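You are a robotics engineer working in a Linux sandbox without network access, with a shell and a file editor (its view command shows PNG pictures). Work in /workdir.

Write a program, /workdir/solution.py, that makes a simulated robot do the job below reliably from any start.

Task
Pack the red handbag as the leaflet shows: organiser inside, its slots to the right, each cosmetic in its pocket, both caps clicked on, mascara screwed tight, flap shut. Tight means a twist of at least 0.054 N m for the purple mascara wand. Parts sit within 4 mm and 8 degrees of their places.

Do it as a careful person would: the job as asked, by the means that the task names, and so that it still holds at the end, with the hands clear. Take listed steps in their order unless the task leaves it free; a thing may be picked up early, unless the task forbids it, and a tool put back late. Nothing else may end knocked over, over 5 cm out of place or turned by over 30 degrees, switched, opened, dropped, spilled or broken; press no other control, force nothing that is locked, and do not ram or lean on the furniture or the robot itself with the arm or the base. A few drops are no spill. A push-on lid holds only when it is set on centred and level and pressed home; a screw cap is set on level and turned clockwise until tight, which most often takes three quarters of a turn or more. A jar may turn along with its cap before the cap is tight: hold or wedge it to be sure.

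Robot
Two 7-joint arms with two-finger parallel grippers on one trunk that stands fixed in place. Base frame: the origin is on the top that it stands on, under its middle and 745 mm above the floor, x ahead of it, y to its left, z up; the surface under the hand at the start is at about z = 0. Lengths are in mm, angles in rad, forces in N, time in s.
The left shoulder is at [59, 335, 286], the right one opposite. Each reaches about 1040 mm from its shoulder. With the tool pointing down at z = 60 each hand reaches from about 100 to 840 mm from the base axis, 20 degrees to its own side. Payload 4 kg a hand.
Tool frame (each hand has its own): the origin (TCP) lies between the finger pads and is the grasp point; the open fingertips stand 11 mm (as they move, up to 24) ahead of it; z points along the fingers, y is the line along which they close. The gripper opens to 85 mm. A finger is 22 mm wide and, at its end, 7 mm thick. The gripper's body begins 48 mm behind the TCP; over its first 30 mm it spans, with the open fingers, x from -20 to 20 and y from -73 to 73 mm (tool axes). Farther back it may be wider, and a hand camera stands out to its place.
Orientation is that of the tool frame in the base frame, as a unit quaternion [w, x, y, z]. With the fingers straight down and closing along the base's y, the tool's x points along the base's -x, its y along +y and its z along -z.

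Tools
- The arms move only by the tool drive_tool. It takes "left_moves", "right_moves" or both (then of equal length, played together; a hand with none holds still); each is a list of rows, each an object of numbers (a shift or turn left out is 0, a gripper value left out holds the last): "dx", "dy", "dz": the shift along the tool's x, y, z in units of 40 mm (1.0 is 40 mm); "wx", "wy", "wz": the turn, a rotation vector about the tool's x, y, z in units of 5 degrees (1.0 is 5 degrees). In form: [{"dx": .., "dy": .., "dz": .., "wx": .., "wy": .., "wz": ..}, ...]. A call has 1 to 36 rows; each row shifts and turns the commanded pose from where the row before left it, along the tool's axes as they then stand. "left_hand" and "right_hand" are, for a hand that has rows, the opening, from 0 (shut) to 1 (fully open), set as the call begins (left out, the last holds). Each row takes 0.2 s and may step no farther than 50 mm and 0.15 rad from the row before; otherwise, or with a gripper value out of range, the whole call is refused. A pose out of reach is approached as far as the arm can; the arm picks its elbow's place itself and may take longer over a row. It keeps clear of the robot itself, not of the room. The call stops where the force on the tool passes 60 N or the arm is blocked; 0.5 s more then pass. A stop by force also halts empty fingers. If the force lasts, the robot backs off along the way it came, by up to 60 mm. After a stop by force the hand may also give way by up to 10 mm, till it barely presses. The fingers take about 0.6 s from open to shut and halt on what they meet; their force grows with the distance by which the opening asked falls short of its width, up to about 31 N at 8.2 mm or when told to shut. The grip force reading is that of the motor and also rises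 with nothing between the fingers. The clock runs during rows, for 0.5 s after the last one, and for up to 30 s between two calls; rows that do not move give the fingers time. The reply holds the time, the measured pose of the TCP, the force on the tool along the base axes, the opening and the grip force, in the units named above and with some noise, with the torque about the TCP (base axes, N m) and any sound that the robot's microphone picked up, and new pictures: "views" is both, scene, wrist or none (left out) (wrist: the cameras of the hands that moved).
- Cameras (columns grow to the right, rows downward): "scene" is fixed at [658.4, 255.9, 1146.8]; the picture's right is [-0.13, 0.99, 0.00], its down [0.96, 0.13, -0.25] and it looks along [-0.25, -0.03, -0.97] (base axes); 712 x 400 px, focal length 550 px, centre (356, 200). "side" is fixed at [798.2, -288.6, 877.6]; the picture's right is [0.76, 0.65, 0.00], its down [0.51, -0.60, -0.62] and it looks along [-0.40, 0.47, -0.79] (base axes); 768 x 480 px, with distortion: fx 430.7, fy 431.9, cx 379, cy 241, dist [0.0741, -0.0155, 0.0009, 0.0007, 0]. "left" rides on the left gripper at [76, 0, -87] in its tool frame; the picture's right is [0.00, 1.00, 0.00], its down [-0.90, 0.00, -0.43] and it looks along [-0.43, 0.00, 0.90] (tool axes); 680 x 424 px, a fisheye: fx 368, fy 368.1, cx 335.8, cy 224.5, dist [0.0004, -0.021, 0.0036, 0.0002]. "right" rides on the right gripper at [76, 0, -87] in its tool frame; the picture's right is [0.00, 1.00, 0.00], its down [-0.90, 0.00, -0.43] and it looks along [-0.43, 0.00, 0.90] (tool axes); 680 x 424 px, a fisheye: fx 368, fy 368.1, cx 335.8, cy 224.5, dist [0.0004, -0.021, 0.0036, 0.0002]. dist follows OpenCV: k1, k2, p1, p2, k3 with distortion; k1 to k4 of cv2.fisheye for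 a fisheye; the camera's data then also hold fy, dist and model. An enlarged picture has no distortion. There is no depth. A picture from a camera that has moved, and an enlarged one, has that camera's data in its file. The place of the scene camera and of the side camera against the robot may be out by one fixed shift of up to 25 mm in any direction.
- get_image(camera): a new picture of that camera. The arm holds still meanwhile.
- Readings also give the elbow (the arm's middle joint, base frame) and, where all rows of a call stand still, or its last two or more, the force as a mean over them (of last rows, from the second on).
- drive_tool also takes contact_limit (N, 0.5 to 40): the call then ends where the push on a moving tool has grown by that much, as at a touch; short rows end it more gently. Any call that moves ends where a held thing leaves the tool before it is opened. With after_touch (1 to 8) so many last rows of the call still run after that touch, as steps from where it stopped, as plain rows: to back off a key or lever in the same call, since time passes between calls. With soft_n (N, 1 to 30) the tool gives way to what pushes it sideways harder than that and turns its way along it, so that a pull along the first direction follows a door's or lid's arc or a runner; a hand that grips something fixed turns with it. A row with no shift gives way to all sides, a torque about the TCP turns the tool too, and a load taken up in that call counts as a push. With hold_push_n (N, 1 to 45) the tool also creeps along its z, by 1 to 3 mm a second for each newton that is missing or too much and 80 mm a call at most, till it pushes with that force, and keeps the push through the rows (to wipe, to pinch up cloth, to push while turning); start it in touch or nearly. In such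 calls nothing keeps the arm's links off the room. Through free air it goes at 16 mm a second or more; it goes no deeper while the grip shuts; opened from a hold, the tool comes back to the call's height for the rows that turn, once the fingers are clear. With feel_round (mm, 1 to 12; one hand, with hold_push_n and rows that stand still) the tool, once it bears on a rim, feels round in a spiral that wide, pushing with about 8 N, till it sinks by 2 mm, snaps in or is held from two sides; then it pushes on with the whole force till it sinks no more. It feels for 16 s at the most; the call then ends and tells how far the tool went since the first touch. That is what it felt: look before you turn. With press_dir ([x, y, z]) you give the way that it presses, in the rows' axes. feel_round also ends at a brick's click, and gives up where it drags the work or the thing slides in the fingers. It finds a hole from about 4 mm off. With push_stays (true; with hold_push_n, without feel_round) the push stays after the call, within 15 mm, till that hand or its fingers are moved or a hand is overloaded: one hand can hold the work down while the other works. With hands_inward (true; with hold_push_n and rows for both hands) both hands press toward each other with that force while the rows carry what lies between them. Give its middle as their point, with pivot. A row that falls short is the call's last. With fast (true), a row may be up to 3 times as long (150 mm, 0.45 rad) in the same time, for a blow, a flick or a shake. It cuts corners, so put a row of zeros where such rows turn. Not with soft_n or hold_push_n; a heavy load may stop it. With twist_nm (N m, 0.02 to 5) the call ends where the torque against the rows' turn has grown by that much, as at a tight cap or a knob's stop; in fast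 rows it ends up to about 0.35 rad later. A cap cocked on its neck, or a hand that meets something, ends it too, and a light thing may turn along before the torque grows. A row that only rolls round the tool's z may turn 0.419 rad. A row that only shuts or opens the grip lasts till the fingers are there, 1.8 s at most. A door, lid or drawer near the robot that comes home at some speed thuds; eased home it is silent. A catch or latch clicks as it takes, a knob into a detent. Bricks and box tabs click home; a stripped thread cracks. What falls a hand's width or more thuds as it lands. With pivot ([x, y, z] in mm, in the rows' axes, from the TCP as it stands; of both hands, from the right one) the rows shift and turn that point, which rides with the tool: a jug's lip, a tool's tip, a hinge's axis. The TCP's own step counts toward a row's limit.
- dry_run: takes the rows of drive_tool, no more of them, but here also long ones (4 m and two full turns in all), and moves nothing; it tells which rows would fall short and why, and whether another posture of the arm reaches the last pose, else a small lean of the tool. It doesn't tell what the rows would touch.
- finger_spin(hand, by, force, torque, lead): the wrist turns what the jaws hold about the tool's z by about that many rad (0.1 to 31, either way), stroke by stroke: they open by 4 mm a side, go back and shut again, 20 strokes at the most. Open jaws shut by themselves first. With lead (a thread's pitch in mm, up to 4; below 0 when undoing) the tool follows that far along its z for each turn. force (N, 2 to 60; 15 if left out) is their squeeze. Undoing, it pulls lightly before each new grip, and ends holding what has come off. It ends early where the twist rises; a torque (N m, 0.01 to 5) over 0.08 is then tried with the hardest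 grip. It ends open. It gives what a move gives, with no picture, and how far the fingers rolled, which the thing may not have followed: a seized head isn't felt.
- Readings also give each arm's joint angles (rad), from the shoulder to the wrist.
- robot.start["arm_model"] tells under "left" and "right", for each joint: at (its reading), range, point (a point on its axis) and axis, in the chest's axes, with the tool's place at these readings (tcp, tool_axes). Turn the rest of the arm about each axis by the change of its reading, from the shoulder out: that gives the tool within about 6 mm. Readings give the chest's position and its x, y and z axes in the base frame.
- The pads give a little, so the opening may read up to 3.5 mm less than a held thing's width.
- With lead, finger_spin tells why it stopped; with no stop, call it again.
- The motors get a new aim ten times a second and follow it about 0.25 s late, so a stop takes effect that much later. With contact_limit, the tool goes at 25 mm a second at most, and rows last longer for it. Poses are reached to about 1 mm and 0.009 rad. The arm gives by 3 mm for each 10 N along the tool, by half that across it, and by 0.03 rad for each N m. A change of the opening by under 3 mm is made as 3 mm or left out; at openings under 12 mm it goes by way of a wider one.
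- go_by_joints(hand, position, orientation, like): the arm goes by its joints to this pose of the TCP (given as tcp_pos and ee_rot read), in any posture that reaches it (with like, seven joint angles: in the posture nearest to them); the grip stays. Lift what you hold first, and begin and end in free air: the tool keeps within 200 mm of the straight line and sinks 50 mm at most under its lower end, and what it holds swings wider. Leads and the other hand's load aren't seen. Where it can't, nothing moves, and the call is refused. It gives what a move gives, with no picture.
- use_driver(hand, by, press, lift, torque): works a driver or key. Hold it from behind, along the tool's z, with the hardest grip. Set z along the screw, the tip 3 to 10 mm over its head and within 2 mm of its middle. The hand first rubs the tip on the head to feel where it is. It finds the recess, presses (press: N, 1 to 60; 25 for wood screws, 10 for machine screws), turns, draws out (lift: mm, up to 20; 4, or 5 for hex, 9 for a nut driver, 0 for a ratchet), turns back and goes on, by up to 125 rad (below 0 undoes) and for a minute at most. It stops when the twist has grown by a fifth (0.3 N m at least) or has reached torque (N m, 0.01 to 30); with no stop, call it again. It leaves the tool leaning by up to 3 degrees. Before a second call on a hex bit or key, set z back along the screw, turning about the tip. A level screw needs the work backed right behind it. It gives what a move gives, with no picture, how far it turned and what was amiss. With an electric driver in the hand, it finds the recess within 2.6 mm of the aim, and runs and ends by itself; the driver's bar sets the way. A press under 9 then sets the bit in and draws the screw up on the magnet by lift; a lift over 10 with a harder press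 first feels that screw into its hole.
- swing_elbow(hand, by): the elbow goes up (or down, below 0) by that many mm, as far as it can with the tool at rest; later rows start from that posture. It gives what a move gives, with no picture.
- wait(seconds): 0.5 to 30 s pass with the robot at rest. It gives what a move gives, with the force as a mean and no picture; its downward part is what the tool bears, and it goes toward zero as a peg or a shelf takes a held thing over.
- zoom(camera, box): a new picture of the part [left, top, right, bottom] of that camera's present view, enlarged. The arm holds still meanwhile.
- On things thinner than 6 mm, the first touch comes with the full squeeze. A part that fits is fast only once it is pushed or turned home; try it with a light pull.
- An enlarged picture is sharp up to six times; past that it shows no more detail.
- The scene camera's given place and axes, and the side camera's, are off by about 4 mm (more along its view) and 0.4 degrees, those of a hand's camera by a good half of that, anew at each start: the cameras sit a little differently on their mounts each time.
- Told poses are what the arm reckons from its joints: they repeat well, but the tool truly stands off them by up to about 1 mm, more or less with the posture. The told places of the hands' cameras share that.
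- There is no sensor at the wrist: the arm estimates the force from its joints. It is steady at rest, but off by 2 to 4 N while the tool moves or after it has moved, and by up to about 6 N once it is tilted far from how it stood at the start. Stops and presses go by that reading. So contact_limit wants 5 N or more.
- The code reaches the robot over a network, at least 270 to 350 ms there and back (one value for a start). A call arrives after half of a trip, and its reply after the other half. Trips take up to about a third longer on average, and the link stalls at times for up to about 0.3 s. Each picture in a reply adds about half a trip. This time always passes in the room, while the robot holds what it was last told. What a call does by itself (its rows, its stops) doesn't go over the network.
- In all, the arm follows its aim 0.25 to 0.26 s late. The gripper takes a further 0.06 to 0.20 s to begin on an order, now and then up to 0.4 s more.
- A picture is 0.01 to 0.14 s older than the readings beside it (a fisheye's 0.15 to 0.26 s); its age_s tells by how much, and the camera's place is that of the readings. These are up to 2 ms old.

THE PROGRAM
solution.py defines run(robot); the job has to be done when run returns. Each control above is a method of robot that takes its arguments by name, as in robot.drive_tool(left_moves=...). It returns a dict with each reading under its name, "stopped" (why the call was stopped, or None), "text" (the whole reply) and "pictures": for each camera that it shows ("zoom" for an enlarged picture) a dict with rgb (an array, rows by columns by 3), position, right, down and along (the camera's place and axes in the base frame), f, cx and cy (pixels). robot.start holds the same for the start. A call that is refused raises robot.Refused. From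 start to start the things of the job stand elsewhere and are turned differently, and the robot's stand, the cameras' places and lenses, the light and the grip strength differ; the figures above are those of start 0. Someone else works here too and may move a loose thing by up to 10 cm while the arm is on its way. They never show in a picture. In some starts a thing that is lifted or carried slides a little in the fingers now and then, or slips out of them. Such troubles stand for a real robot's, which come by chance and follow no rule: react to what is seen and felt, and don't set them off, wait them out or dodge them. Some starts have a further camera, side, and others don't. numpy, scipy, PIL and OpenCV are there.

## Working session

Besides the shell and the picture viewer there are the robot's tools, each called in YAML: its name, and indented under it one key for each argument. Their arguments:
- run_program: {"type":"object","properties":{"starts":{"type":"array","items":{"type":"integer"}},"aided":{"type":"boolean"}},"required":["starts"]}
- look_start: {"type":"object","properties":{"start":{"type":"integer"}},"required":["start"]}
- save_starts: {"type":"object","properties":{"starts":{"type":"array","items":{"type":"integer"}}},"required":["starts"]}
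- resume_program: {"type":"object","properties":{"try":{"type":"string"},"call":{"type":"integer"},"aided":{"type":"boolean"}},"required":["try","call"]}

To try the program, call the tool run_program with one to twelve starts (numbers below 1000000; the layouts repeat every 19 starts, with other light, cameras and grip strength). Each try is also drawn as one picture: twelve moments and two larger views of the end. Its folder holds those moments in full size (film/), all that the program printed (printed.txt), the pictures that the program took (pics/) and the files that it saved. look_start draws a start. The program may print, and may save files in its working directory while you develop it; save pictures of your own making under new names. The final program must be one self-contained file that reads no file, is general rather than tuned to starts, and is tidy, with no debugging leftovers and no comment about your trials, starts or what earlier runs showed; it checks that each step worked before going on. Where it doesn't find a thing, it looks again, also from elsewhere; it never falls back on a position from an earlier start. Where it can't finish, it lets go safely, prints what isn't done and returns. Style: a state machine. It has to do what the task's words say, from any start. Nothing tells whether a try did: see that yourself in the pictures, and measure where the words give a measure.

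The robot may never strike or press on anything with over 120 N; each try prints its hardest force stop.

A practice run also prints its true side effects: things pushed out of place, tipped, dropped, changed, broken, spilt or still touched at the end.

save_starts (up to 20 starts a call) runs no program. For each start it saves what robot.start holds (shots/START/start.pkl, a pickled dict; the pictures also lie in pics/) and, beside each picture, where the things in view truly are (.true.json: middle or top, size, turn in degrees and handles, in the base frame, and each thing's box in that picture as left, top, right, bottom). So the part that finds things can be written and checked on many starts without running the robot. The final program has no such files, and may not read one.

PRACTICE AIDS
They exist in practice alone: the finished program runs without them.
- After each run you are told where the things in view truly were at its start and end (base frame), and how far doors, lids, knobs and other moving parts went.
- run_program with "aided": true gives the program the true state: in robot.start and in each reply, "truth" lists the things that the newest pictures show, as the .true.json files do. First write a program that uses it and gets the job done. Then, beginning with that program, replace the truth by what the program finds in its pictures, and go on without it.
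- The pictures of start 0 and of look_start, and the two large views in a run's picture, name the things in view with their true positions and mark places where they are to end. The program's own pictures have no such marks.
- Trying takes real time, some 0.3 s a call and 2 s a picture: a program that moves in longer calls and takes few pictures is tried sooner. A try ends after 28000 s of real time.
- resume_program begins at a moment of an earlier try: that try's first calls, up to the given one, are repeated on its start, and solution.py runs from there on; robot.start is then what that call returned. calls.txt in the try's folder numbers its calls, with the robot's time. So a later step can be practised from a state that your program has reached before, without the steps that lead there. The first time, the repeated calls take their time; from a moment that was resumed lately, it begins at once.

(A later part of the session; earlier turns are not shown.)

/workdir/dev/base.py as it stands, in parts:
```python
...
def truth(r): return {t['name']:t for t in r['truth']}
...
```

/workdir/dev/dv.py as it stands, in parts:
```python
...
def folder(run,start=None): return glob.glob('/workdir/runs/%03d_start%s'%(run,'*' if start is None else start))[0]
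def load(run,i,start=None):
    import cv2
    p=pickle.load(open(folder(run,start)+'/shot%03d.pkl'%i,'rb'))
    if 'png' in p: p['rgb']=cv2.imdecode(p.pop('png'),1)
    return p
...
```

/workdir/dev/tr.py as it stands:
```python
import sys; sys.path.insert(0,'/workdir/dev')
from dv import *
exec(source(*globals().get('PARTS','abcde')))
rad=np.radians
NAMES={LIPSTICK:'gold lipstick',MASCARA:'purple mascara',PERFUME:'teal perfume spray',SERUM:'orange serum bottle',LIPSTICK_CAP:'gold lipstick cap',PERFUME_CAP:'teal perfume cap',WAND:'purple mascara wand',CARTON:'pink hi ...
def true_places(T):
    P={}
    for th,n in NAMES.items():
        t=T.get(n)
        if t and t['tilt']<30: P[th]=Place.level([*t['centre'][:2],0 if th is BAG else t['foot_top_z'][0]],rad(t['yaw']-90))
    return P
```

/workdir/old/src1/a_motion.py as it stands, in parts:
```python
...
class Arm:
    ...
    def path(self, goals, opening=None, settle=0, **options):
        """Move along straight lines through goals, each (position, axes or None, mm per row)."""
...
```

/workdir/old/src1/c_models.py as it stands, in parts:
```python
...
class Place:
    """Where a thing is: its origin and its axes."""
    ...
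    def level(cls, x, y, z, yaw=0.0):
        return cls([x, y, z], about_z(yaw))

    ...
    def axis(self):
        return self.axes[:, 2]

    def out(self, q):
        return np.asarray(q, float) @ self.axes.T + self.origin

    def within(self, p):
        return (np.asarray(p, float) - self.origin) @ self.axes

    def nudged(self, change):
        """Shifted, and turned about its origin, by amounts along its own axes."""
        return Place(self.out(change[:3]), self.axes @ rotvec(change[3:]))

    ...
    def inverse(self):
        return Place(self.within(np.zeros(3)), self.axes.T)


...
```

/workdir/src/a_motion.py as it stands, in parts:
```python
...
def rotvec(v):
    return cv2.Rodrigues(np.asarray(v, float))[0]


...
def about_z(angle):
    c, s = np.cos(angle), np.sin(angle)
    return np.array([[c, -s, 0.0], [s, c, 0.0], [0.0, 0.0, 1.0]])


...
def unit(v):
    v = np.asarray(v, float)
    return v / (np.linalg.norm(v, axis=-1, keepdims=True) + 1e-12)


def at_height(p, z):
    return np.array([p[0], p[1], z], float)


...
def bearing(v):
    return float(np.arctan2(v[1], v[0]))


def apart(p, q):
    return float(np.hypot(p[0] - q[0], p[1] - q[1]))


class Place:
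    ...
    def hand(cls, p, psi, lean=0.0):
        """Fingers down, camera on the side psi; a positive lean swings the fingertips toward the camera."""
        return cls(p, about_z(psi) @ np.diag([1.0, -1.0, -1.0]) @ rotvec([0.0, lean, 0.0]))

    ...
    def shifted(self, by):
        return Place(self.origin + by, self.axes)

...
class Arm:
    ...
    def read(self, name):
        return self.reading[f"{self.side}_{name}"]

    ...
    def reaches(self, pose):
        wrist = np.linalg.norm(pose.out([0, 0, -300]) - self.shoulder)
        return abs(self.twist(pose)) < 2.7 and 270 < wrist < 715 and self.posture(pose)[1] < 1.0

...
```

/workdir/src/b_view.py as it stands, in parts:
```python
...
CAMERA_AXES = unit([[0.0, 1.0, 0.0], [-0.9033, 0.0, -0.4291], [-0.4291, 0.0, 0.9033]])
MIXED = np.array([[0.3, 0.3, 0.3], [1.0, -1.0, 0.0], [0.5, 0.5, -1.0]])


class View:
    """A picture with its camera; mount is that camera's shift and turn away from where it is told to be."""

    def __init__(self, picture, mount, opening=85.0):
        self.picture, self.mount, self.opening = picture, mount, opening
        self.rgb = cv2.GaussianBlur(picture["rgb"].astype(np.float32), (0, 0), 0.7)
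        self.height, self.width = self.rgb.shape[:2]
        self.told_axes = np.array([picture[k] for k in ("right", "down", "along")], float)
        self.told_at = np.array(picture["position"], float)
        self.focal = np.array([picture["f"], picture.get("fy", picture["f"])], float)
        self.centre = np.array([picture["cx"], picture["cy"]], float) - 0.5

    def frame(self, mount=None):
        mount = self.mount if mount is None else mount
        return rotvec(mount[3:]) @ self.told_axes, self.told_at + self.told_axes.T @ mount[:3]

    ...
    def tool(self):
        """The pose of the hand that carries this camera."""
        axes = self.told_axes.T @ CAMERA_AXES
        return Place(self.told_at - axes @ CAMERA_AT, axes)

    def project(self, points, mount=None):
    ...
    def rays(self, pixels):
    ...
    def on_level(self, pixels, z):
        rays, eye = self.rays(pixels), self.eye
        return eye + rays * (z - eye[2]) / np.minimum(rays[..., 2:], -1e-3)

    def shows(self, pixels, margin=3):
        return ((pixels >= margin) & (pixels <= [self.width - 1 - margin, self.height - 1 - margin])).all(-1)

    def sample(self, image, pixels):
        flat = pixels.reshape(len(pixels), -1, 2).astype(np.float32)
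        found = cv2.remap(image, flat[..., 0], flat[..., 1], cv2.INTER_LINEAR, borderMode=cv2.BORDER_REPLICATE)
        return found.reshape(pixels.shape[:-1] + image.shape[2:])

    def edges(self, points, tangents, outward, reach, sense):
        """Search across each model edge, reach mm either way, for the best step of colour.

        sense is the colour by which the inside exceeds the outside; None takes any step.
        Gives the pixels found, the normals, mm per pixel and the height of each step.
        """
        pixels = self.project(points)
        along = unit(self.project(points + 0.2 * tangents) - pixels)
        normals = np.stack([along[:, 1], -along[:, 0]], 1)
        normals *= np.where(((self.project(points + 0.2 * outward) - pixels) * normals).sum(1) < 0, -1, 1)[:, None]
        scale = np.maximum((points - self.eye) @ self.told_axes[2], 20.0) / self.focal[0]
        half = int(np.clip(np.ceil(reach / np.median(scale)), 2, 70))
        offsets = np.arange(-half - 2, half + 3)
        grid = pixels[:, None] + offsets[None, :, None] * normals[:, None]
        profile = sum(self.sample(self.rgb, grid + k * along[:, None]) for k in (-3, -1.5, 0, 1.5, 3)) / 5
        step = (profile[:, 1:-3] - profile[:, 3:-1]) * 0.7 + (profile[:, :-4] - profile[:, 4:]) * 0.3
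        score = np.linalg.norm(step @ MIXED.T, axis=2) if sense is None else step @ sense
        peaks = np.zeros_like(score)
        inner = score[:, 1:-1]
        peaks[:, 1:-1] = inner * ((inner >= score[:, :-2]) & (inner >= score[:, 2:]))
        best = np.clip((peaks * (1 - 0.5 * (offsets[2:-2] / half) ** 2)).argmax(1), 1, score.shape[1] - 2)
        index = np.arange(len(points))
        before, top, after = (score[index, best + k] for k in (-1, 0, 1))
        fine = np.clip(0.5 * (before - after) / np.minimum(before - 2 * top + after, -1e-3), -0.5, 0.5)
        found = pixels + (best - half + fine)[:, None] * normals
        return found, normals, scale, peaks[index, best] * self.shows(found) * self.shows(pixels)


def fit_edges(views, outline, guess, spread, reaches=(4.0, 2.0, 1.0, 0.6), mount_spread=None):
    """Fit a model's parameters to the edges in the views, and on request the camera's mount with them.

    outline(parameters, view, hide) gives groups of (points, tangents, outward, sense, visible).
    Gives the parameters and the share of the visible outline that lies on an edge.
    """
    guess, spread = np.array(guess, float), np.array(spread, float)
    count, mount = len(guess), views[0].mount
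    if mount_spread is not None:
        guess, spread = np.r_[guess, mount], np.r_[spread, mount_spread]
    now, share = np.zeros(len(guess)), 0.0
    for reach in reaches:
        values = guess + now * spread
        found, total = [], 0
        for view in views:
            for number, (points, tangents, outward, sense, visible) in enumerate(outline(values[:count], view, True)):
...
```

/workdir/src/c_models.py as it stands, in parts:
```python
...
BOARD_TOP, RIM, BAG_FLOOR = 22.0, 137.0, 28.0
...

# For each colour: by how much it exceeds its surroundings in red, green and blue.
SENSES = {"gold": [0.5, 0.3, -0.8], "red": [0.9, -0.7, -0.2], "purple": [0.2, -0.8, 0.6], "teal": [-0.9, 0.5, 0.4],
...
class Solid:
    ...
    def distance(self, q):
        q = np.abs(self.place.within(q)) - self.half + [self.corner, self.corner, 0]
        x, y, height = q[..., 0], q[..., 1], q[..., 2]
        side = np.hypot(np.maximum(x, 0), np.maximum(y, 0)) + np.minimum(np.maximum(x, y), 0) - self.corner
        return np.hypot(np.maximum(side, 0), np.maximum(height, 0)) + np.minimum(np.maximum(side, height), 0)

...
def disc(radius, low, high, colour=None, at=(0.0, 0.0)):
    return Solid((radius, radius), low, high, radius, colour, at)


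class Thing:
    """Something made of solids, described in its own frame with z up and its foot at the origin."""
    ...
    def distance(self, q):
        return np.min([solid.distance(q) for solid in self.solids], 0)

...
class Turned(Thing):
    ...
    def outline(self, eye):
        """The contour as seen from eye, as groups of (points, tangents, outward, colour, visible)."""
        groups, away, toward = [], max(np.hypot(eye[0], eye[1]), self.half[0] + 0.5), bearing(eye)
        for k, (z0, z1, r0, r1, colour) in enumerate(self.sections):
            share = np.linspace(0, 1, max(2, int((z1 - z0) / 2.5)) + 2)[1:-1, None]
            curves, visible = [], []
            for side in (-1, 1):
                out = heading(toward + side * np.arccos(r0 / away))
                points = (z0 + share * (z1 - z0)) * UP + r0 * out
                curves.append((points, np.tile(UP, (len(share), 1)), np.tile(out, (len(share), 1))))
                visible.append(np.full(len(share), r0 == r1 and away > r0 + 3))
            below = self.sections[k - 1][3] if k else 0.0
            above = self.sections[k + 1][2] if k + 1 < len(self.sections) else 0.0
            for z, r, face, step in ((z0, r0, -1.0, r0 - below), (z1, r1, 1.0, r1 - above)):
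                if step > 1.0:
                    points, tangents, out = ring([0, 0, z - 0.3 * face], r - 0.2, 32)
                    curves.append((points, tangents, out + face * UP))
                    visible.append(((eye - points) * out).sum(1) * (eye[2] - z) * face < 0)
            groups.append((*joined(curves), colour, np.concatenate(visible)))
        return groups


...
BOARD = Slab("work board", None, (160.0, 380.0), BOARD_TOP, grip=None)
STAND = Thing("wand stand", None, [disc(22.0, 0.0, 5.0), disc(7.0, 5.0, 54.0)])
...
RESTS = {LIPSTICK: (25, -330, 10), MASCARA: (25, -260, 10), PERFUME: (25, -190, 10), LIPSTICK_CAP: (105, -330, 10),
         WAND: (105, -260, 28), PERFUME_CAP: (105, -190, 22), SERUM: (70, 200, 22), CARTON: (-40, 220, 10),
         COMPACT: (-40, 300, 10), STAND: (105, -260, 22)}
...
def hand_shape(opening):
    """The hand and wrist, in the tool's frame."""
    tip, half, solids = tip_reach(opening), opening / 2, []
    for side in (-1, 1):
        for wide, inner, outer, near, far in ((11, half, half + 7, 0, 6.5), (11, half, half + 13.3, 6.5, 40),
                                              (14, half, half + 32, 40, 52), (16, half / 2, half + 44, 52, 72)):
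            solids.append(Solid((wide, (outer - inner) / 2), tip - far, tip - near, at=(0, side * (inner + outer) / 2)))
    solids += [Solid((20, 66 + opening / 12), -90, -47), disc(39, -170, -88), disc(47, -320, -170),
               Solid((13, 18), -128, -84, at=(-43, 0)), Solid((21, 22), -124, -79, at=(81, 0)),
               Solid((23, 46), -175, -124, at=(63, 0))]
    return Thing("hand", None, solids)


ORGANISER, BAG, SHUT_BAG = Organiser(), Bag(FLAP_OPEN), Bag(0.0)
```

View /workdir/my/a.png

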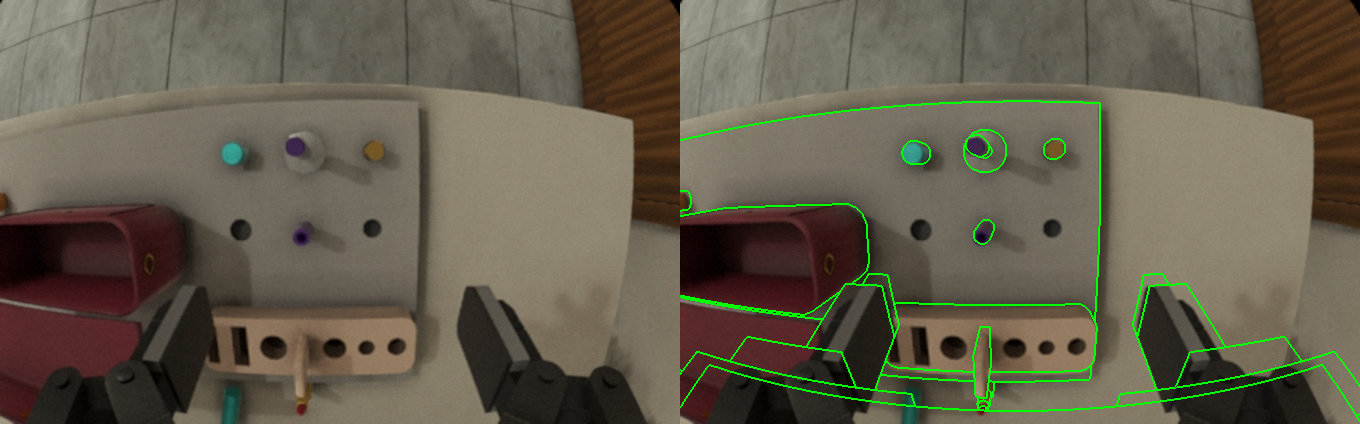

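```bash
cd /workdir; python3 - <<'E'
s=open('/workdir/src/b_view.py').read()
s=s.replace('''MIXED = np.array([[0.3, 0.3, 0.3], [1.0, -1.0, 0.0], [0.5, 0.5, -1.0]])
''','''MIXED = np.array([[0.3, 0.3, 0.3], [1.0, -1.0, 0.0], [0.5, 0.5, -1.0]])
# Against the grey of the board: hue and how far it may stray (degrees), range of saturation, range of value.
COLOURS = {"red": (350, 18, 0.28, 1.0, 0.06, 1.3), "pink": (343, 16, 0.16, 0.42, 0.55, 3.0),
           "gold": (44, 11.5, 0.32, 1.0, 0.25, 3.0), "orange": (25, 7.5, 0.42, 1.0, 0.3, 3.0),
           "beige": (22, 11, 0.14, 0.38, 0.3, 3.0), "teal": (178, 22, 0.22, 1.0, 0.15, 3.0),
           "purple": (266, 20, 0.2, 1.0, 0.1, 3.0), "black": (0, 180, 0.0, 0.25, 0.0, 0.45)}
# By how much each colour exceeds its surroundings in red, green and blue.
SENSES = {"gold": [0.5, 0.3, -0.8], "red": [0.9, -0.7, -0.2], "purple": [0.2, -0.8, 0.6], "teal": [-0.9, 0.5, 0.4],
          "orange": [0.8, 0.0, -0.8], "pink": [0.8, -0.8, 0.0], "black": [-0.33, -0.33, -0.33]}


class Camera:
    """What is learnt about a camera: its shift and turn away from where it is told to be, and its grey."""

    def __init__(self, picture):
        self.picture, self.mount = picture, np.zeros(6)
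        self.grey = np.median(picture["rgb"].reshape(-1, 3), 0)
''')
s=s.replace('''    """A picture with its camera; mount is that camera's shift and turn away from where it is told to be."""

    def __init__(self, picture, mount, opening=85.0):
        self.picture, self.mount, self.opening = picture, mount, opening
''','''    """A picture with its camera and, for a hand's camera, the shape of that hand."""

    def __init__(self, picture, camera, hand=None):
        self.picture, self.camera, self.hand = picture, camera, hand
''')
s=s.replace("mount = self.mount if mount is None else mount","mount = self.camera.mount if mount is None else mount")
s=s.replace("count, mount = len(guess), views[0].mount","count, mount = len(guess), views[0].camera.mount")
s=s.replace('''    def edges(self, points, tangents, outward, reach, sense):
        """Search across each model edge, reach mm either way, for the best step of colour.

        sense is the colour by which the inside exceeds the outside; None takes any step.
''','''    def coloured(self, colour, pixels=None):
        """Which of these pixels, or of all, have this colour."""
        rgb = self.rgb if pixels is None else self.sample(self.rgb, pixels[:, None])
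        hue, saturation, value = cv2.split(cv2.cvtColor((rgb / self.camera.grey).astype(np.float32), cv2.COLOR_RGB2HSV))
        middle, stray, pale, strong, dark, bright = COLOURS[colour]
        mask = (np.abs((hue - middle + 180) % 360 - 180) <= stray) & (pale <= saturation) & (saturation <= strong)
        mask &= (dark <= value) & (value <= bright)
        return mask if pixels is None else mask[:, 0]

    def edges(self, points, tangents, outward, reach, colour):
        """Search across each model edge, reach mm either way, for the best step from outside to this colour.

        With no colour, any step will do.
''')
s=s.replace("if sense is None else step @ sense","if colour is None else step @ SENSES[colour]")
s=s.replace("outward, sense, visible","outward, colour, visible").replace("reach, sense)","reach, colour)")
open('/workdir/src/b_view.py','w').write(s)
s=open('/workdir/src/c_models.py').read()
a=s.index("# For each colour"); b=s.index("FACES =")
s=s[:a].rstrip('\n')+'\n'+s[b:]
open('/workdir/src/c_models.py','w').write(s)
E
cat > src/d_world.py <<'E'
# ---------------------------------------------------------------- what is known of the table

FLAT, ON_SIDE = rotvec([QUARTER, 0, 0]), rotvec([0, QUARTER, 0])


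def upright(place):
    return place.axis[2] > 0.9


def postures(thing):
    """The axes that the thing can have when it rests on a level top."""
    turns = [about_z(angle) for angle in np.radians(np.arange(0, 360, 15))]
    if isinstance(thing, Turned):
        return [np.eye(3)] + [turn @ FLAT for turn in turns]
    if isinstance(thing, Slab):
        return [turn @ tilt for tilt in (np.eye(3), FLAT, ON_SIDE) for turn in turns[:12]]
    return turns


class Patch:
    """The part of a view round a point, as a grid of rays, against which places of a thing are tried."""

    def __init__(self, world, view, thing, centre, radius):
        self.thing, self.eye = thing, view.eye
        sight = unit(centre - self.eye)
        across = unit(np.cross(sight, view.told_axes[1]))
        steps = np.linspace(-radius, radius, int(np.clip(radius, 40, 64)))
        points = centre + (steps[:, None, None] * across + steps[None, :, None] * np.cross(sight, across)).reshape(-1, 3)
        pixels = view.project(points)
        keep = view.shows(pixels, 1) & (sight @ view.told_axes[2] > 0.3)
        self.rays, self.cell = unit(points[keep] - self.eye), (steps[1] - steps[0]) ** 2
        self.colours = sorted({solid.colour for solid in thing.solids} & {thing.colour, "red"})
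        self.depth, theirs = world.depth(view, self.rays, [thing])
        self.seen = np.array([view.coloured(c, pixels[keep]) for c in self.colours] if keep.any() else [[]] * len(self.colours), bool)
        self.taken = np.array([(theirs == c) | (theirs == "hand") for c in self.colours])

    def compare(self, place):
        """The rays that should show the thing's colours if it were there, and those that do."""
        entries = self.thing.entries(place.within(self.eye), self.rays @ place.axes)
        front = entries.min(0) < self.depth
        tints = np.array([str(solid.colour) for solid in self.thing.solids])[entries.argmin(0)]
        return np.array([front & (tints == c) for c in self.colours]), self.seen & (front | ~self.taken)

    def overlap(self, place):
        """The areas, in square mm, where picture and model agree and where either has the colours."""
        expected, seen = self.compare(place)
        return np.array([(expected & seen).sum(), (expected | seen).sum()]) * self.cell

    def aligned(self, place, limit):
        """The place, shifted on the level by at most limit so that its colour is centred on what is seen."""
        expected, seen = (rays[self.colours.index(self.thing.colour)] for rays in self.compare(place))
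        if not expected.any() or not seen.any():
            return place
        here, there = self.rays[expected].mean(0), self.rays[seen].mean(0)
        shift = (place.out(self.thing.middle)[2] - self.eye[2]) * (there / there[2] - here / here[2])
        return place.shifted(shift * min(1.0, limit / (np.linalg.norm(shift) + 1e-9)))


class World:
    """The places of the things that have been found."""

    def __init__(self, shoulders):
        posts = [disc(55.0, 0.0, 70.0), disc(35.0, 0.0, 900.0)] + [disc(52.0, 0.0, s[2] + 50, at=s[:2]) for s in shoulders]
        self.places = {Thing("robot", None, posts): Place(np.zeros(3))}

    def others(self, without):
        return [(thing, place) for thing, place in self.places.items() if thing not in without]

    def support(self, p):
        """The height of the top under this point."""
        on_board = BOARD in self.places and (np.abs(self.places[BOARD].within(p)[:2]) < BOARD.half).all()
        return BOARD_TOP if on_board else 0.0

    def resting(self, thing, axes, p):
        """The place of the thing with these axes and its middle over p."""
        low = (thing.corners @ axes.T)[:, 2].min()
        return Place(at_height(p - axes @ thing.middle, 0.0 if isinstance(thing, Bag) else self.support(p) - low), axes)

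    def clearance(self, points, without=()):
        """The least distance of the points from the table and the things on it."""
        least = points[:, 2].min()
        for thing, place in self.others(without):
            q = place.within(points)
            near = (np.abs(q - thing.middle) < np.abs(thing.corners - thing.middle).max(0) + max(least, 0.0)).all(1)
            if near.any():
                least = min(least, thing.distance(q[near]).min())
        return float(least)

    def depth(self, view, rays, without=()):
        """How far along each ray the nearest thing is, and its colour."""
        eye, nearest, colours = view.eye, np.full(len(rays), np.inf), np.full(len(rays), None)
        for thing, place in self.others(without) + ([(view.hand, view.tool())] if view.hand else []):
            line = place.out(thing.middle) - eye
            near = np.flatnonzero(line @ line - (rays @ line) ** 2 < thing.radius**2)
            if len(near):
                entries = thing.entries(place.within(eye), rays[near] @ place.axes)
                closer = entries.min(0) < nearest[near]
                nearest[near[closer]] = entries.min(0)[closer]
                colours[near[closer]] = np.array([solid.colour for solid in thing.solids], object)[entries.argmin(0)[closer]]
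        return nearest, colours

    def visible(self, view, points, without=()):
        lines = points - view.eye
        return self.depth(view, unit(lines), without)[0] > np.linalg.norm(lines, axis=1) - 1.5

    def balance(self, view):
        """Learn the camera's grey from the board."""
        grid = np.mgrid[-150:151:10, -370:371:10, BOARD_TOP:BOARD_TOP + 1].reshape(3, -1).T
        points = self.places[BOARD].out(grid)
        pixels = view.project(points)
        keep = view.shows(pixels) & self.visible(view, points)
        if keep.sum() > 100:
            view.camera.grey = np.median(view.sample(view.rgb, pixels[keep, None])[:, 0], 0)

    def outline(self, thing, place, view, hide):
        """The thing's contour in the base frame; with hide, less what it or anything else hides."""
        groups, eye = [], place.within(view.eye)
        for points, tangents, outward, colour, visible in thing.outline(eye):
            if hide and visible.any():
                beside = points + 0.8 * outward
                own = thing.entries(eye, unit(beside - eye)).min(0) > np.linalg.norm(beside - eye, axis=1) - 1.5
                visible = visible & own & self.visible(view, place.out(beside), [thing])
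            groups.append((place.out(points), tangents @ place.axes.T, outward @ place.axes.T, colour, visible))
        return groups

    def fit(self, views, thing, guess, spread, reaches=(4.0, 2.0, 1.0, 0.6), mount_spread=None):
        """Refine a place by the edges; spread is how far it may shift along and turn about three axes.

        Those are the base's, turned to the thing's heading; gives the place and the share of its outline that was found.
        """
        free = np.flatnonzero(spread)
        frame = Place.level(guess.out(thing.middle), guess.yaw if upright(guess) else bearing(guess.axis))
        inner = frame.inverse() @ guess

        def moved(values):
            change = np.zeros(6)
            change[free] = values
            return frame.nudged(change) @ inner

        values, share = fit_edges(views, lambda v, view, hide: self.outline(thing, moved(v), view, hide),
                                  np.zeros(len(free)), np.array(spread, float)[free], reaches, mount_spread)
        return moved(values), share

    def refit(self, views, thing, guess, reaches=(4.0, 2.0, 1.0, 0.6)):
        """The same for a thing that rests on a level top."""
        turns = not (isinstance(thing, Turned) and upright(guess))
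        return self.fit(views, thing, guess, [reaches[0], reaches[0], 0, 0, 0, turns * 0.04 * reaches[0]], reaches)

    def patches(self, views, thing, place, margin=22.0):
        return [Patch(self, view, thing, place.out(thing.middle), thing.radius + margin) for view in views]

    @staticmethod
    def agreement(patches, place, slack=3.0):
        """How well the colours bear this place out, from 0 to 1; each view may be off by slack."""
        shared, either = sum(patch.overlap(patch.aligned(place, slack)) for patch in patches)
        return shared / max(either, 1.0) * min(1.0, shared / 120.0)

    def blobs(self, view, thing):
        """The points, at the height of the thing's middle, of patches of its colour that nothing known explains."""
        mask = cv2.morphologyEx(view.coloured(thing.colour).astype(np.uint8), cv2.MORPH_CLOSE, np.ones((3, 3)))
        count, labels, stats, _ = cv2.connectedComponentsWithStats(mask)
        found = []
        for k in np.flatnonzero(stats[1:, 4] >= 12) + 1:
            pixels = np.argwhere(labels == k)[::1 + stats[k, 4] // 400, ::-1].astype(float)
            theirs = self.depth(view, view.rays(pixels), [thing])[1]
            new = (theirs != thing.colour) & (theirs != "hand") & ((theirs != "red") | (thing.colour not in ("pink", "black")))
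            if new.mean() > 0.3:
                point = view.on_level(pixels[new].mean(0), thing.middle[2])
                area = stats[k, 4] * new.mean() * (np.linalg.norm(point - view.eye) / view.focal[0]) ** 2
                if 0.04 < area / thing.radius**2 < 8.0 and 50 < np.linalg.norm(point[:2]) < 950 and point[0] > -50:
                    found.append((area, point))
        return [point for _, point in sorted(found, key=lambda blob: -blob[0])[:6]]

    def search(self, views, thing):
        """The place that best explains a patch of the thing's colour in all the views, and how well it does."""
        best, tried = (None, 0.0), []
        for view in views:
            for point in self.blobs(view, thing):
                if any(apart(point, other) < 15 for other in tried):
                    continue
                tried.append(point)
                patch, trials = Patch(self, view, thing, point, thing.radius + 25.0), []
                for axes in postures(thing):
                    place = self.resting(thing, axes, point)
                    for _ in range(3):
                        place = self.resting(thing, axes, patch.aligned(place, 60.0).out(thing.middle))
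                    trials.append((self.agreement([patch], place, 0.0), place))
                trials.sort(key=lambda trial: -trial[0] - 0.2 * upright(trial[1]))
                for score, place in trials[:4]:
                    if score > 0.3:
                        patches = self.patches(views, thing, place)
                        place, share = self.refit([view], thing, place, (5.0, 2.5, 1.2))
                        score = 0.75 * self.agreement(patches, place) + 0.25 * share
                        best = max(best, (place, score), key=lambda entry: entry[1])
        return best
E
sed -i 's/^    return Thing("hand", None, solids)/    for solid in solids:\n        solid.colour = "hand"\n    return Thing("hand", None, solids)/' src/c_models.py
cat > /tmp/s1.py <<'E'
PARTS='abcd'
exec(open('/workdir/dev/tr.py').read())
import time
def show(th,pl): return '%s %s ax %s'%(th.name,pl.out(th.middle).round(1),(round(np.degrees(pl.yaw),1) if upright(pl) else 'LY %.0f'%np.degrees(bearing(pl.axis))))
for s in map(int,sys.argv[1:]):
    T=pickle.load(open(folder(26,s)+'/truth.pkl','rb'))
    pics=[load(26,i,s) for i in range(4) if os.path.exists(folder(26,s)+'/shot%03d.pkl'%i)]
    cams={}; V=[]
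    h=hand_shape(85); h=Thing('hand',None,h.solids[:8])
    for p in pics:
        cams.setdefault(p['cam'],Camera(p)); V.append(View(p,cams[p['cam']],h))
    W=World([np.array([59,335,286.]),np.array([59,-335,286.])]); t0=time.time()
    bag,sc=W.search(V[:1],BAG); print('==',s,show(BAG,bag),'%.2f'%sc,T['red handbag']['centre'],T['red handbag']['yaw']-90,'%.1fs'%(time.time()-t0))
    W.places[BAG]=bag; W.places[BOARD]=bag@Place([-10,0,0]); b,sh=W.fit(V[:2],BOARD,W.places[BOARD],[3,3,0,0,0,.01]); print('   board',b.origin,np.degrees(b.yaw),sh); W.places[BOARD]=b
    for v in V[:1]+V[3:]: W.balance(v)
    for th,r in RESTS.items(): W.places[th]=b@Place(r)
    W.places[ORGANISER],sc=W.search(V[:2],ORGANISER); print('  ',show(ORGANISER,W.places[ORGANISER]),'%.2f'%sc,T['beige organiser']['centre'],'%.1fs'%(time.time()-t0))
    miss=[]; out=''
    for th in RESTS:
        if th is STAND: continue
        a=W.agreement(W.patches(V[:2],th,W.places[th],10),W.places[th]); out+=' %s %.2f'%(th.name[:4]+th.name[-1],a)
        if a<0.45: miss.append(th)
    print('  ',out)
    for th in miss: del W.places[th]
    for th in miss:
        for n in (1,2,len(V)):
            t0=time.time(); pl,sc=W.search(V[:n] if n>1 else V[1:2],th); t=T[NAMES[th]]
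            print('     ',n,show(th,pl) if pl else None,'%.2f'%sc,'| true',t['centre'],t['tilt'],'%.1fs'%(time.time()-t0))
E
python3 /tmp/s1.py 19 21 22 23 24 25 26 28 29 30 31 32
```

```text
== 19 handbag [308.6 295.3 120.6] ax -0.0 0.89 [355.0, 292.0, 80.0] 0.0 0.3s
   board [347.55 295.51   0.  ] 0.16980566171213657 0.6196319018404908
   organiser [253.9  43.7  72. ] ax -179.9 0.71 [251.0, 34.0, 72.0] 0.6s
    lipsk 0.73 masca 0.82 perfe 0.00 lipsp 0.00 mascd 0.82 perfp 0.92 serum 0.69 highn 0.63 blust 0.70
      1 perfume [526.8 238.   40. ] ax 0.0 0.73 | true [523.0, 239.0, 40.0] 0 0.3s
      2 perfume [526.8 238.   40. ] ax 0.0 0.70 | true [523.0, 239.0, 40.0] 0 0.6s
      3 perfume [526.8 238.   40. ] ax 0.0 0.70 | true [523.0, 239.0, 40.0] 0 1.1s
      1 lipstick cap [ 465.9 -104.7    9.5] ax LY -1 0.72 | true [463.0, -108.0, 10.0] 90 0.1s
      2 lipstick cap [ 466.4 -106.8    9.5] ax LY 14 0.56 | true [463.0, -108.0, 10.0] 90 0.1s
      3 lipstick cap [ 465.1 -105.9    9.5] ax LY -18 0.62 | true [463.0, -108.0, 10.0] 90 0.1s
== 21 handbag [316.1 318.8 120.6] ax 1.0 0.83 [366.0, 314.0, 80.0] 1.0 0.3s
   board [354.19 317.99   0.  ] 0.7183191383808921 0.5337423312883436
   organiser [265.8  64.8  72. ] ax 1.3 0.81 [264.0, 55.0, 72.0] 0.6s
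    lipsk 0.73 masca 0.82 perfe 0.83 lipsp 0.00 mascd 0.86 perfp 0.93 serum 0.71 highn 0.67 blust 0.74
      1 lipstick cap [481.1 -71.1   9.5] ax LY -2 0.88 | true [481.0, -76.0, 10.0] 90 0.1s
      2 lipstick cap [478.  -54.5  31.5] ax LY 12 0.29 | true [481.0, -76.0, 10.0] 90 0.1s
      3 lipstick cap [478.  -54.5  31.5] ax LY 12 0.29 | true [481.0, -76.0, 10.0] 90 0.2s
== 22 handbag [293.3 329.8 120.6] ax -2.2 0.82 [346.0, 328.0, 80.0] -2.0 0.3s
   board [332.44 327.56   0.  ] -2.120017410021364 0.4892966360856269
   organiser [225.6  72.   72. ] ax -2.7 0.90 [232.0, 74.0, 72.0] 0.7s
    lipsk 0.00 masca 0.87 perfe 0.79 lipsp 0.75 mascd 0.77 perfp 0.94 serum 0.67 highn 0.67 blust 0.81
      1 lipstick [412.7 -65.9  35.5] ax 0.0 0.70 | true [417.0, -65.0, 36.0] 0 0.3s
      2 lipstick [410.8 -63.7  35.5] ax 0.0 0.68 | true [417.0, -65.0, 36.0] 0 0.4s
      3 lipstick [410.8 -63.7  35.5] ax 0.0 0.69 | true [417.0, -65.0, 36.0] 0 0.4s
== 23 handbag [295.2 333.7 120.6] ax -1.8 0.84 [343.0, 327.0, 80.0] -2.0 0.3s
   board [333.79 331.27   0.  ] -1.9170457709407422 0.6850152905198776
   organiser [229.7  74.9  72. ] ax -2.2 0.91 [230.0, 73.0, 72.0] 0.6s
    lipsk 0.00 masca 0.91 perfe 0.84 lipsp 0.00 mascd 0.86 perfp 0.95 serum 0.74 highn 0.70 blust 0.79
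      1 lipstick [545.2  52.7   9.5] ax LY -6 0.73 | true [546.0, 50.0, 9.0] 90 0.6s
      2 lipstick [545.2  51.    9.5] ax LY -3 0.76 | true [546.0, 50.0, 9.0] 90 1.4s
      3 lipstick [545.2  51.    9.5] ax LY -3 0.76 | true [546.0, 50.0, 9.0] 90 1.6s
      1 lipstick cap [530.7 -70.4   9.5] ax LY -73 0.91 | true [530.0, -73.0, 10.0] 90 0.2s
      2 lipstick cap [531.2 -74.4   9.5] ax LY -75 0.86 | true [530.0, -73.0, 10.0] 90 0.2s
      3 lipstick cap [531.2 -74.4   9.5] ax LY -75 0.87 | true [530.0, -73.0, 10.0] 90 0.3s
== 24 handbag [317.  293.9 120.6] ax 1.5 0.85 [368.0, 296.0, 80.0] 1.0 0.3s
   board [356.16 296.16   0.  ] 1.5481555909746123 0.4648318042813456
   organiser [266.5  34.8  72. ] ax 1.2 0.88 [270.0, 36.0, 72.0] 0.6s
    lipsk 0.00 masca 0.86 perfe 0.00 lipsp 0.79 mascd 0.84 perfp 0.91 serum 0.60 highn 0.73 blust 0.82
      1 lipstick [188.5  42.2  35.5] ax 0.0 0.43 | true [192.0, 40.0, 36.0] 0 0.2s
      2 lipstick [188.7  41.2  35.5] ax 0.0 0.64 | true [192.0, 40.0, 36.0] 0 0.4s
      4 lipstick [188.7  41.2  35.5] ax 0.0 0.69 | true [192.0, 40.0, 36.0] 0 0.6s
      1 perfume [161.  139.7  40. ] ax 0.0 0.72 | true [138.0, 142.0, 11.0] 90 0.2s
      2 perfume [161.  139.7  40. ] ax 0.0 0.72 | true [138.0, 142.0, 11.0] 90 0.3s
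      4 perfume [136.9 139.9  11.5] ax LY 168 0.81 | true [138.0, 142.0, 11.0] 90 0.8s
== 25 handbag [296.7 316.7 120.6] ax -1.8 0.83 [347.0, 312.0, 80.0] -4.0 0.3s
   board [336.57 313.97   0.  ] -1.6547901539841892 0.1834862385321101
   organiser [226.   69.1  72. ] ax -177.6 0.63 [225.0, 61.0, 72.0] 0.6s
    lipsk 0.00 masca 0.37 perfe 0.00 lipsp 0.19 mascd 0.35 perfp 0.61 serum 0.49 highn 0.55 blust 0.64
      1 None 0.00 | true [446.0, -86.0, 36.0] 0 0.4s
      2 lipstick [438.3 -67.6  31.5] ax LY -59 0.29 | true [446.0, -86.0, 36.0] 0 0.5s
      3 lipstick [438.5 -68.1  31.5] ax LY -59 0.27 | true [446.0, -86.0, 36.0] 0 0.6s
      1 mascara [426.9  49.2  53. ] ax 0.0 0.93 | true [345.0, 51.0, 41.0] 0 0.2s
      2 mascara [343.4  51.7  53. ] ax 0.0 0.73 | true [345.0, 51.0, 41.0] 0 0.5s
      3 mascara [343.4  51.7  53. ] ax 0.0 0.72 | true [345.0, 51.0, 41.0] 0 0.8s
      1 perfume [515.  307.1  40. ] ax 0.0 0.79 | true [514.0, 305.0, 40.0] 0 0.5s
      2 perfume [516.8 304.8  40. ] ax 0.0 0.76 | true [514.0, 305.0, 40.0] 0 0.7s
      3 perfume [516.8 304.8  40. ] ax 0.0 0.76 | true [514.0, 305.0, 40.0] 0 0.7s
      1 lipstick cap [420.6 -27.   43. ] ax 0.0 0.49 | true [420.0, -24.0, 31.0] 0 0.2s
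      2 None 0.00 | true [420.0, -24.0, 31.0] 0 0.1s
      3 None 0.00 | true [420.0, -24.0, 31.0] 0 0.2s
      1 mascara wand [424.9  47.   63.5] ax 0.0 0.83 | true [424.0, 46.0, 70.0] 0 0.5s
      2 mascara wand [424.9  47.   63.5] ax 0.0 0.73 | true [424.0, 46.0, 70.0] 0 0.9s
      3 mascara wand [424.9  47.   63.5] ax 0.0 0.71 | true [424.0, 46.0, 70.0] 0 1.3s
== 26 handbag [307.5 303.  120.6] ax -2.1 0.95 [355.0, 301.0, 80.0] -2.0 0.3s
   board [346.49 301.62   0.  ] -2.099207946724712 0.46788990825688076
   organiser [243.2  53.4  72. ] ax 176.3 0.72 [239.0, 47.0, 72.0] 0.6s
    lipsk 0.00 masca 0.86 perfe 0.82 lipsp 0.00 mascd 0.89 perfp 0.95 serum 0.74 highn 0.70 blust 0.75
      1 lipstick [514.8 198.5  35.5] ax 0.0 0.59 | true [516.0, 202.0, 36.0] 0 0.7s
      2 lipstick [518.2 201.7  35.5] ax 0.0 0.70 | true [516.0, 202.0, 36.0] 0 1.5s
      3 lipstick [518.2 201.7  35.5] ax 0.0 0.70 | true [516.0, 202.0, 36.0] 0 1.6s
      1 lipstick cap [ 470.6 -110.3    9.5] ax LY -14 0.76 | true [467.0, -111.0, 10.0] 90 0.2s
      2 lipstick cap [ 470.1 -105.7    9.5] ax LY -10 0.82 | true [467.0, -111.0, 10.0] 90 0.2s
      3 lipstick cap [ 471.1 -107.5    9.5] ax LY 2 0.76 | true [467.0, -111.0, 10.0] 90 0.3s
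== 28 handbag [263.3 305.9 120.6] ax -1.4 0.95 [313.0, 305.0, 80.0] -1.0 0.3s
   board [299.64 304.17   0.  ] -0.9128914846044947 0.691131498470948
   organiser [200.6  48.4  72. ] ax -1.4 0.90 [201.0, 49.0, 72.0] 0.6s
    lipsk 0.69 masca 0.84 perfe 0.78 lipsp 0.00 mascd 0.89 perfp 0.93 serum 0.69 highn 0.64 blust 0.73
      1 lipstick cap [453.5 -89.8   9.5] ax LY -166 0.82 | true [454.0, -90.0, 9.0] 89 0.1s
      2 lipstick cap [452.6 -87.    9.5] ax LY 13 0.85 | true [454.0, -90.0, 9.0] 89 0.2s
      3 lipstick cap [452.6 -87.    9.5] ax LY 13 0.78 | true [454.0, -90.0, 9.0] 89 0.2s
== 29 handbag [401.4 228.3 120.6] ax -45.9 0.80 [437.0, 191.0, 80.0] -46.0 0.3s
   board [427.41 199.47   0.  ] -45.82069988916555 0.5259938837920489
   organiser [174.6  88.3  72. ] ax -46.2 0.90 [178.0, 87.0, 72.0] 0.6s
    lipsk 0.77 masca 0.87 perfe 0.00 lipsp 0.79 mascd 0.86 perfp 0.93 serum 0.70 highn 0.65 blust 0.85
      1 None 0.00 | true [300.0, 313.0, 40.0] 0 0.0s
      2 None 0.00 | true [300.0, 313.0, 40.0] 0 0.0s
      4 perfume [297.8 311.8  40. ] ax 0.0 0.78 | true [300.0, 313.0, 40.0] 0 0.4s
== 30 handbag [289.4 305.4 120.6] ax -2.5 0.80 [337.0, 303.0, 80.0] -4.0 0.3s
   board [329.52 301.99   0.  ] -2.370330825927461 0.2127659574468085
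   organiser [216.5  52.4  72. ] ax 176.3 0.76 [215.0, 53.0, 72.0] 0.6s
    lipsk 0.00 masca 0.54 perfe 0.63 lipsp 0.41 mascd 0.55 perfp 0.77 serum 0.64 highn 0.61 blust 0.72
      1 None 0.00 | true [473.0, -77.0, 36.0] 0 0.6s
      2 None 0.00 | true [473.0, -77.0, 36.0] 0 0.6s
      3 None 0.00 | true [473.0, -77.0, 36.0] 0 0.9s
      1 lipstick cap [413.5 -37.5  43. ] ax 0.0 0.72 | true [410.0, -33.0, 31.0] 0 0.2s
      2 lipstick cap [413.5 -37.5  43. ] ax 0.0 0.63 | true [410.0, -33.0, 31.0] 0 0.4s
      3 lipstick cap [474.9 -78.7  21. ] ax 0.0 0.59 | true [410.0, -33.0, 31.0] 0 0.5s
== 31 handbag [313.2 291.9 120.6] ax 0.2 0.84 [360.0, 290.0, 80.0] 0.0 0.3s
   board [351.94 290.5    0.  ] 0.12020030388376896 0.7469512195121951
   organiser [257.6  32.2  72. ] ax -0.3 0.91 [255.0, 32.0, 72.0] 0.8s
    lipsk 0.00 masca 0.85 perfe 0.82 lipsp 0.00 mascd 0.87 perfp 0.94 serum 0.67 highn 0.66 blust 0.77
      1 lipstick [405.1 -99.9  35.5] ax 0.0 0.69 | true [403.0, -101.0, 36.0] 0 0.6s
      2 lipstick [406.8 -98.2  35.5] ax 0.0 0.74 | true [403.0, -101.0, 36.0] 0 1.1s
      3 lipstick [406.8 -98.2  35.5] ax 0.0 0.70 | true [403.0, -101.0, 36.0] 0 1.2s
      1 lipstick cap [531.  -65.2   9.5] ax LY 83 0.88 | true [528.0, -66.0, 10.0] 90 0.2s
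      2 lipstick cap [532.6 -65.8   9.5] ax LY -93 0.87 | true [528.0, -66.0, 10.0] 90 0.2s
      3 lipstick cap [532.6 -65.8   9.5] ax LY -93 0.87 | true [528.0, -66.0, 10.0] 90 0.3s
== 32 handbag [311.8 288.1 120.6] ax -0.1 0.86 [360.0, 290.0, 80.0] 0.0 0.3s
   board [351.21 288.55   0.  ] -0.03904223587178458 0.7614678899082569
   organiser [255.4  42.   72. ] ax -0.5 0.71 [255.0, 32.0, 72.0] 0.6s
    lipsk 0.00 masca 0.86 perfe 0.00 lipsp 0.00 mascd 0.87 perfp 0.93 serum 0.72 highn 0.67 blust 0.81
      1 None 0.00 | true [472.0, -101.0, 36.0] 0 0.4s
      2 None 0.00 | true [472.0, -101.0, 36.0] 0 0.6s
      4 lipstick [502.5 -62.4  31.5] ax LY -106 0.15 | true [472.0, -101.0, 36.0] 0 1.4s
      1 None 0.00 | true [177.0, 55.0, 40.0] 0 0.1s
      2 None 0.00 | true [177.0, 55.0, 40.0] 0 0.1s
      4 None 0.00 | true [177.0, 55.0, 40.0] 0 0.2s
      1 lipstick cap [517.5 -64.4   9.5] ax LY -76 0.32 | true [525.0, -61.0, 9.0] 90 0.2s
      2 lipstick cap [519.6 -63.9   9.5] ax LY -60 0.48 | true [525.0, -61.0, 9.0] 90 0.3s
      4 lipstick cap [519.6 -63.9   9.5] ax LY -60 0.45 | true [525.0, -61.0, 9.0] 90 0.5s
```

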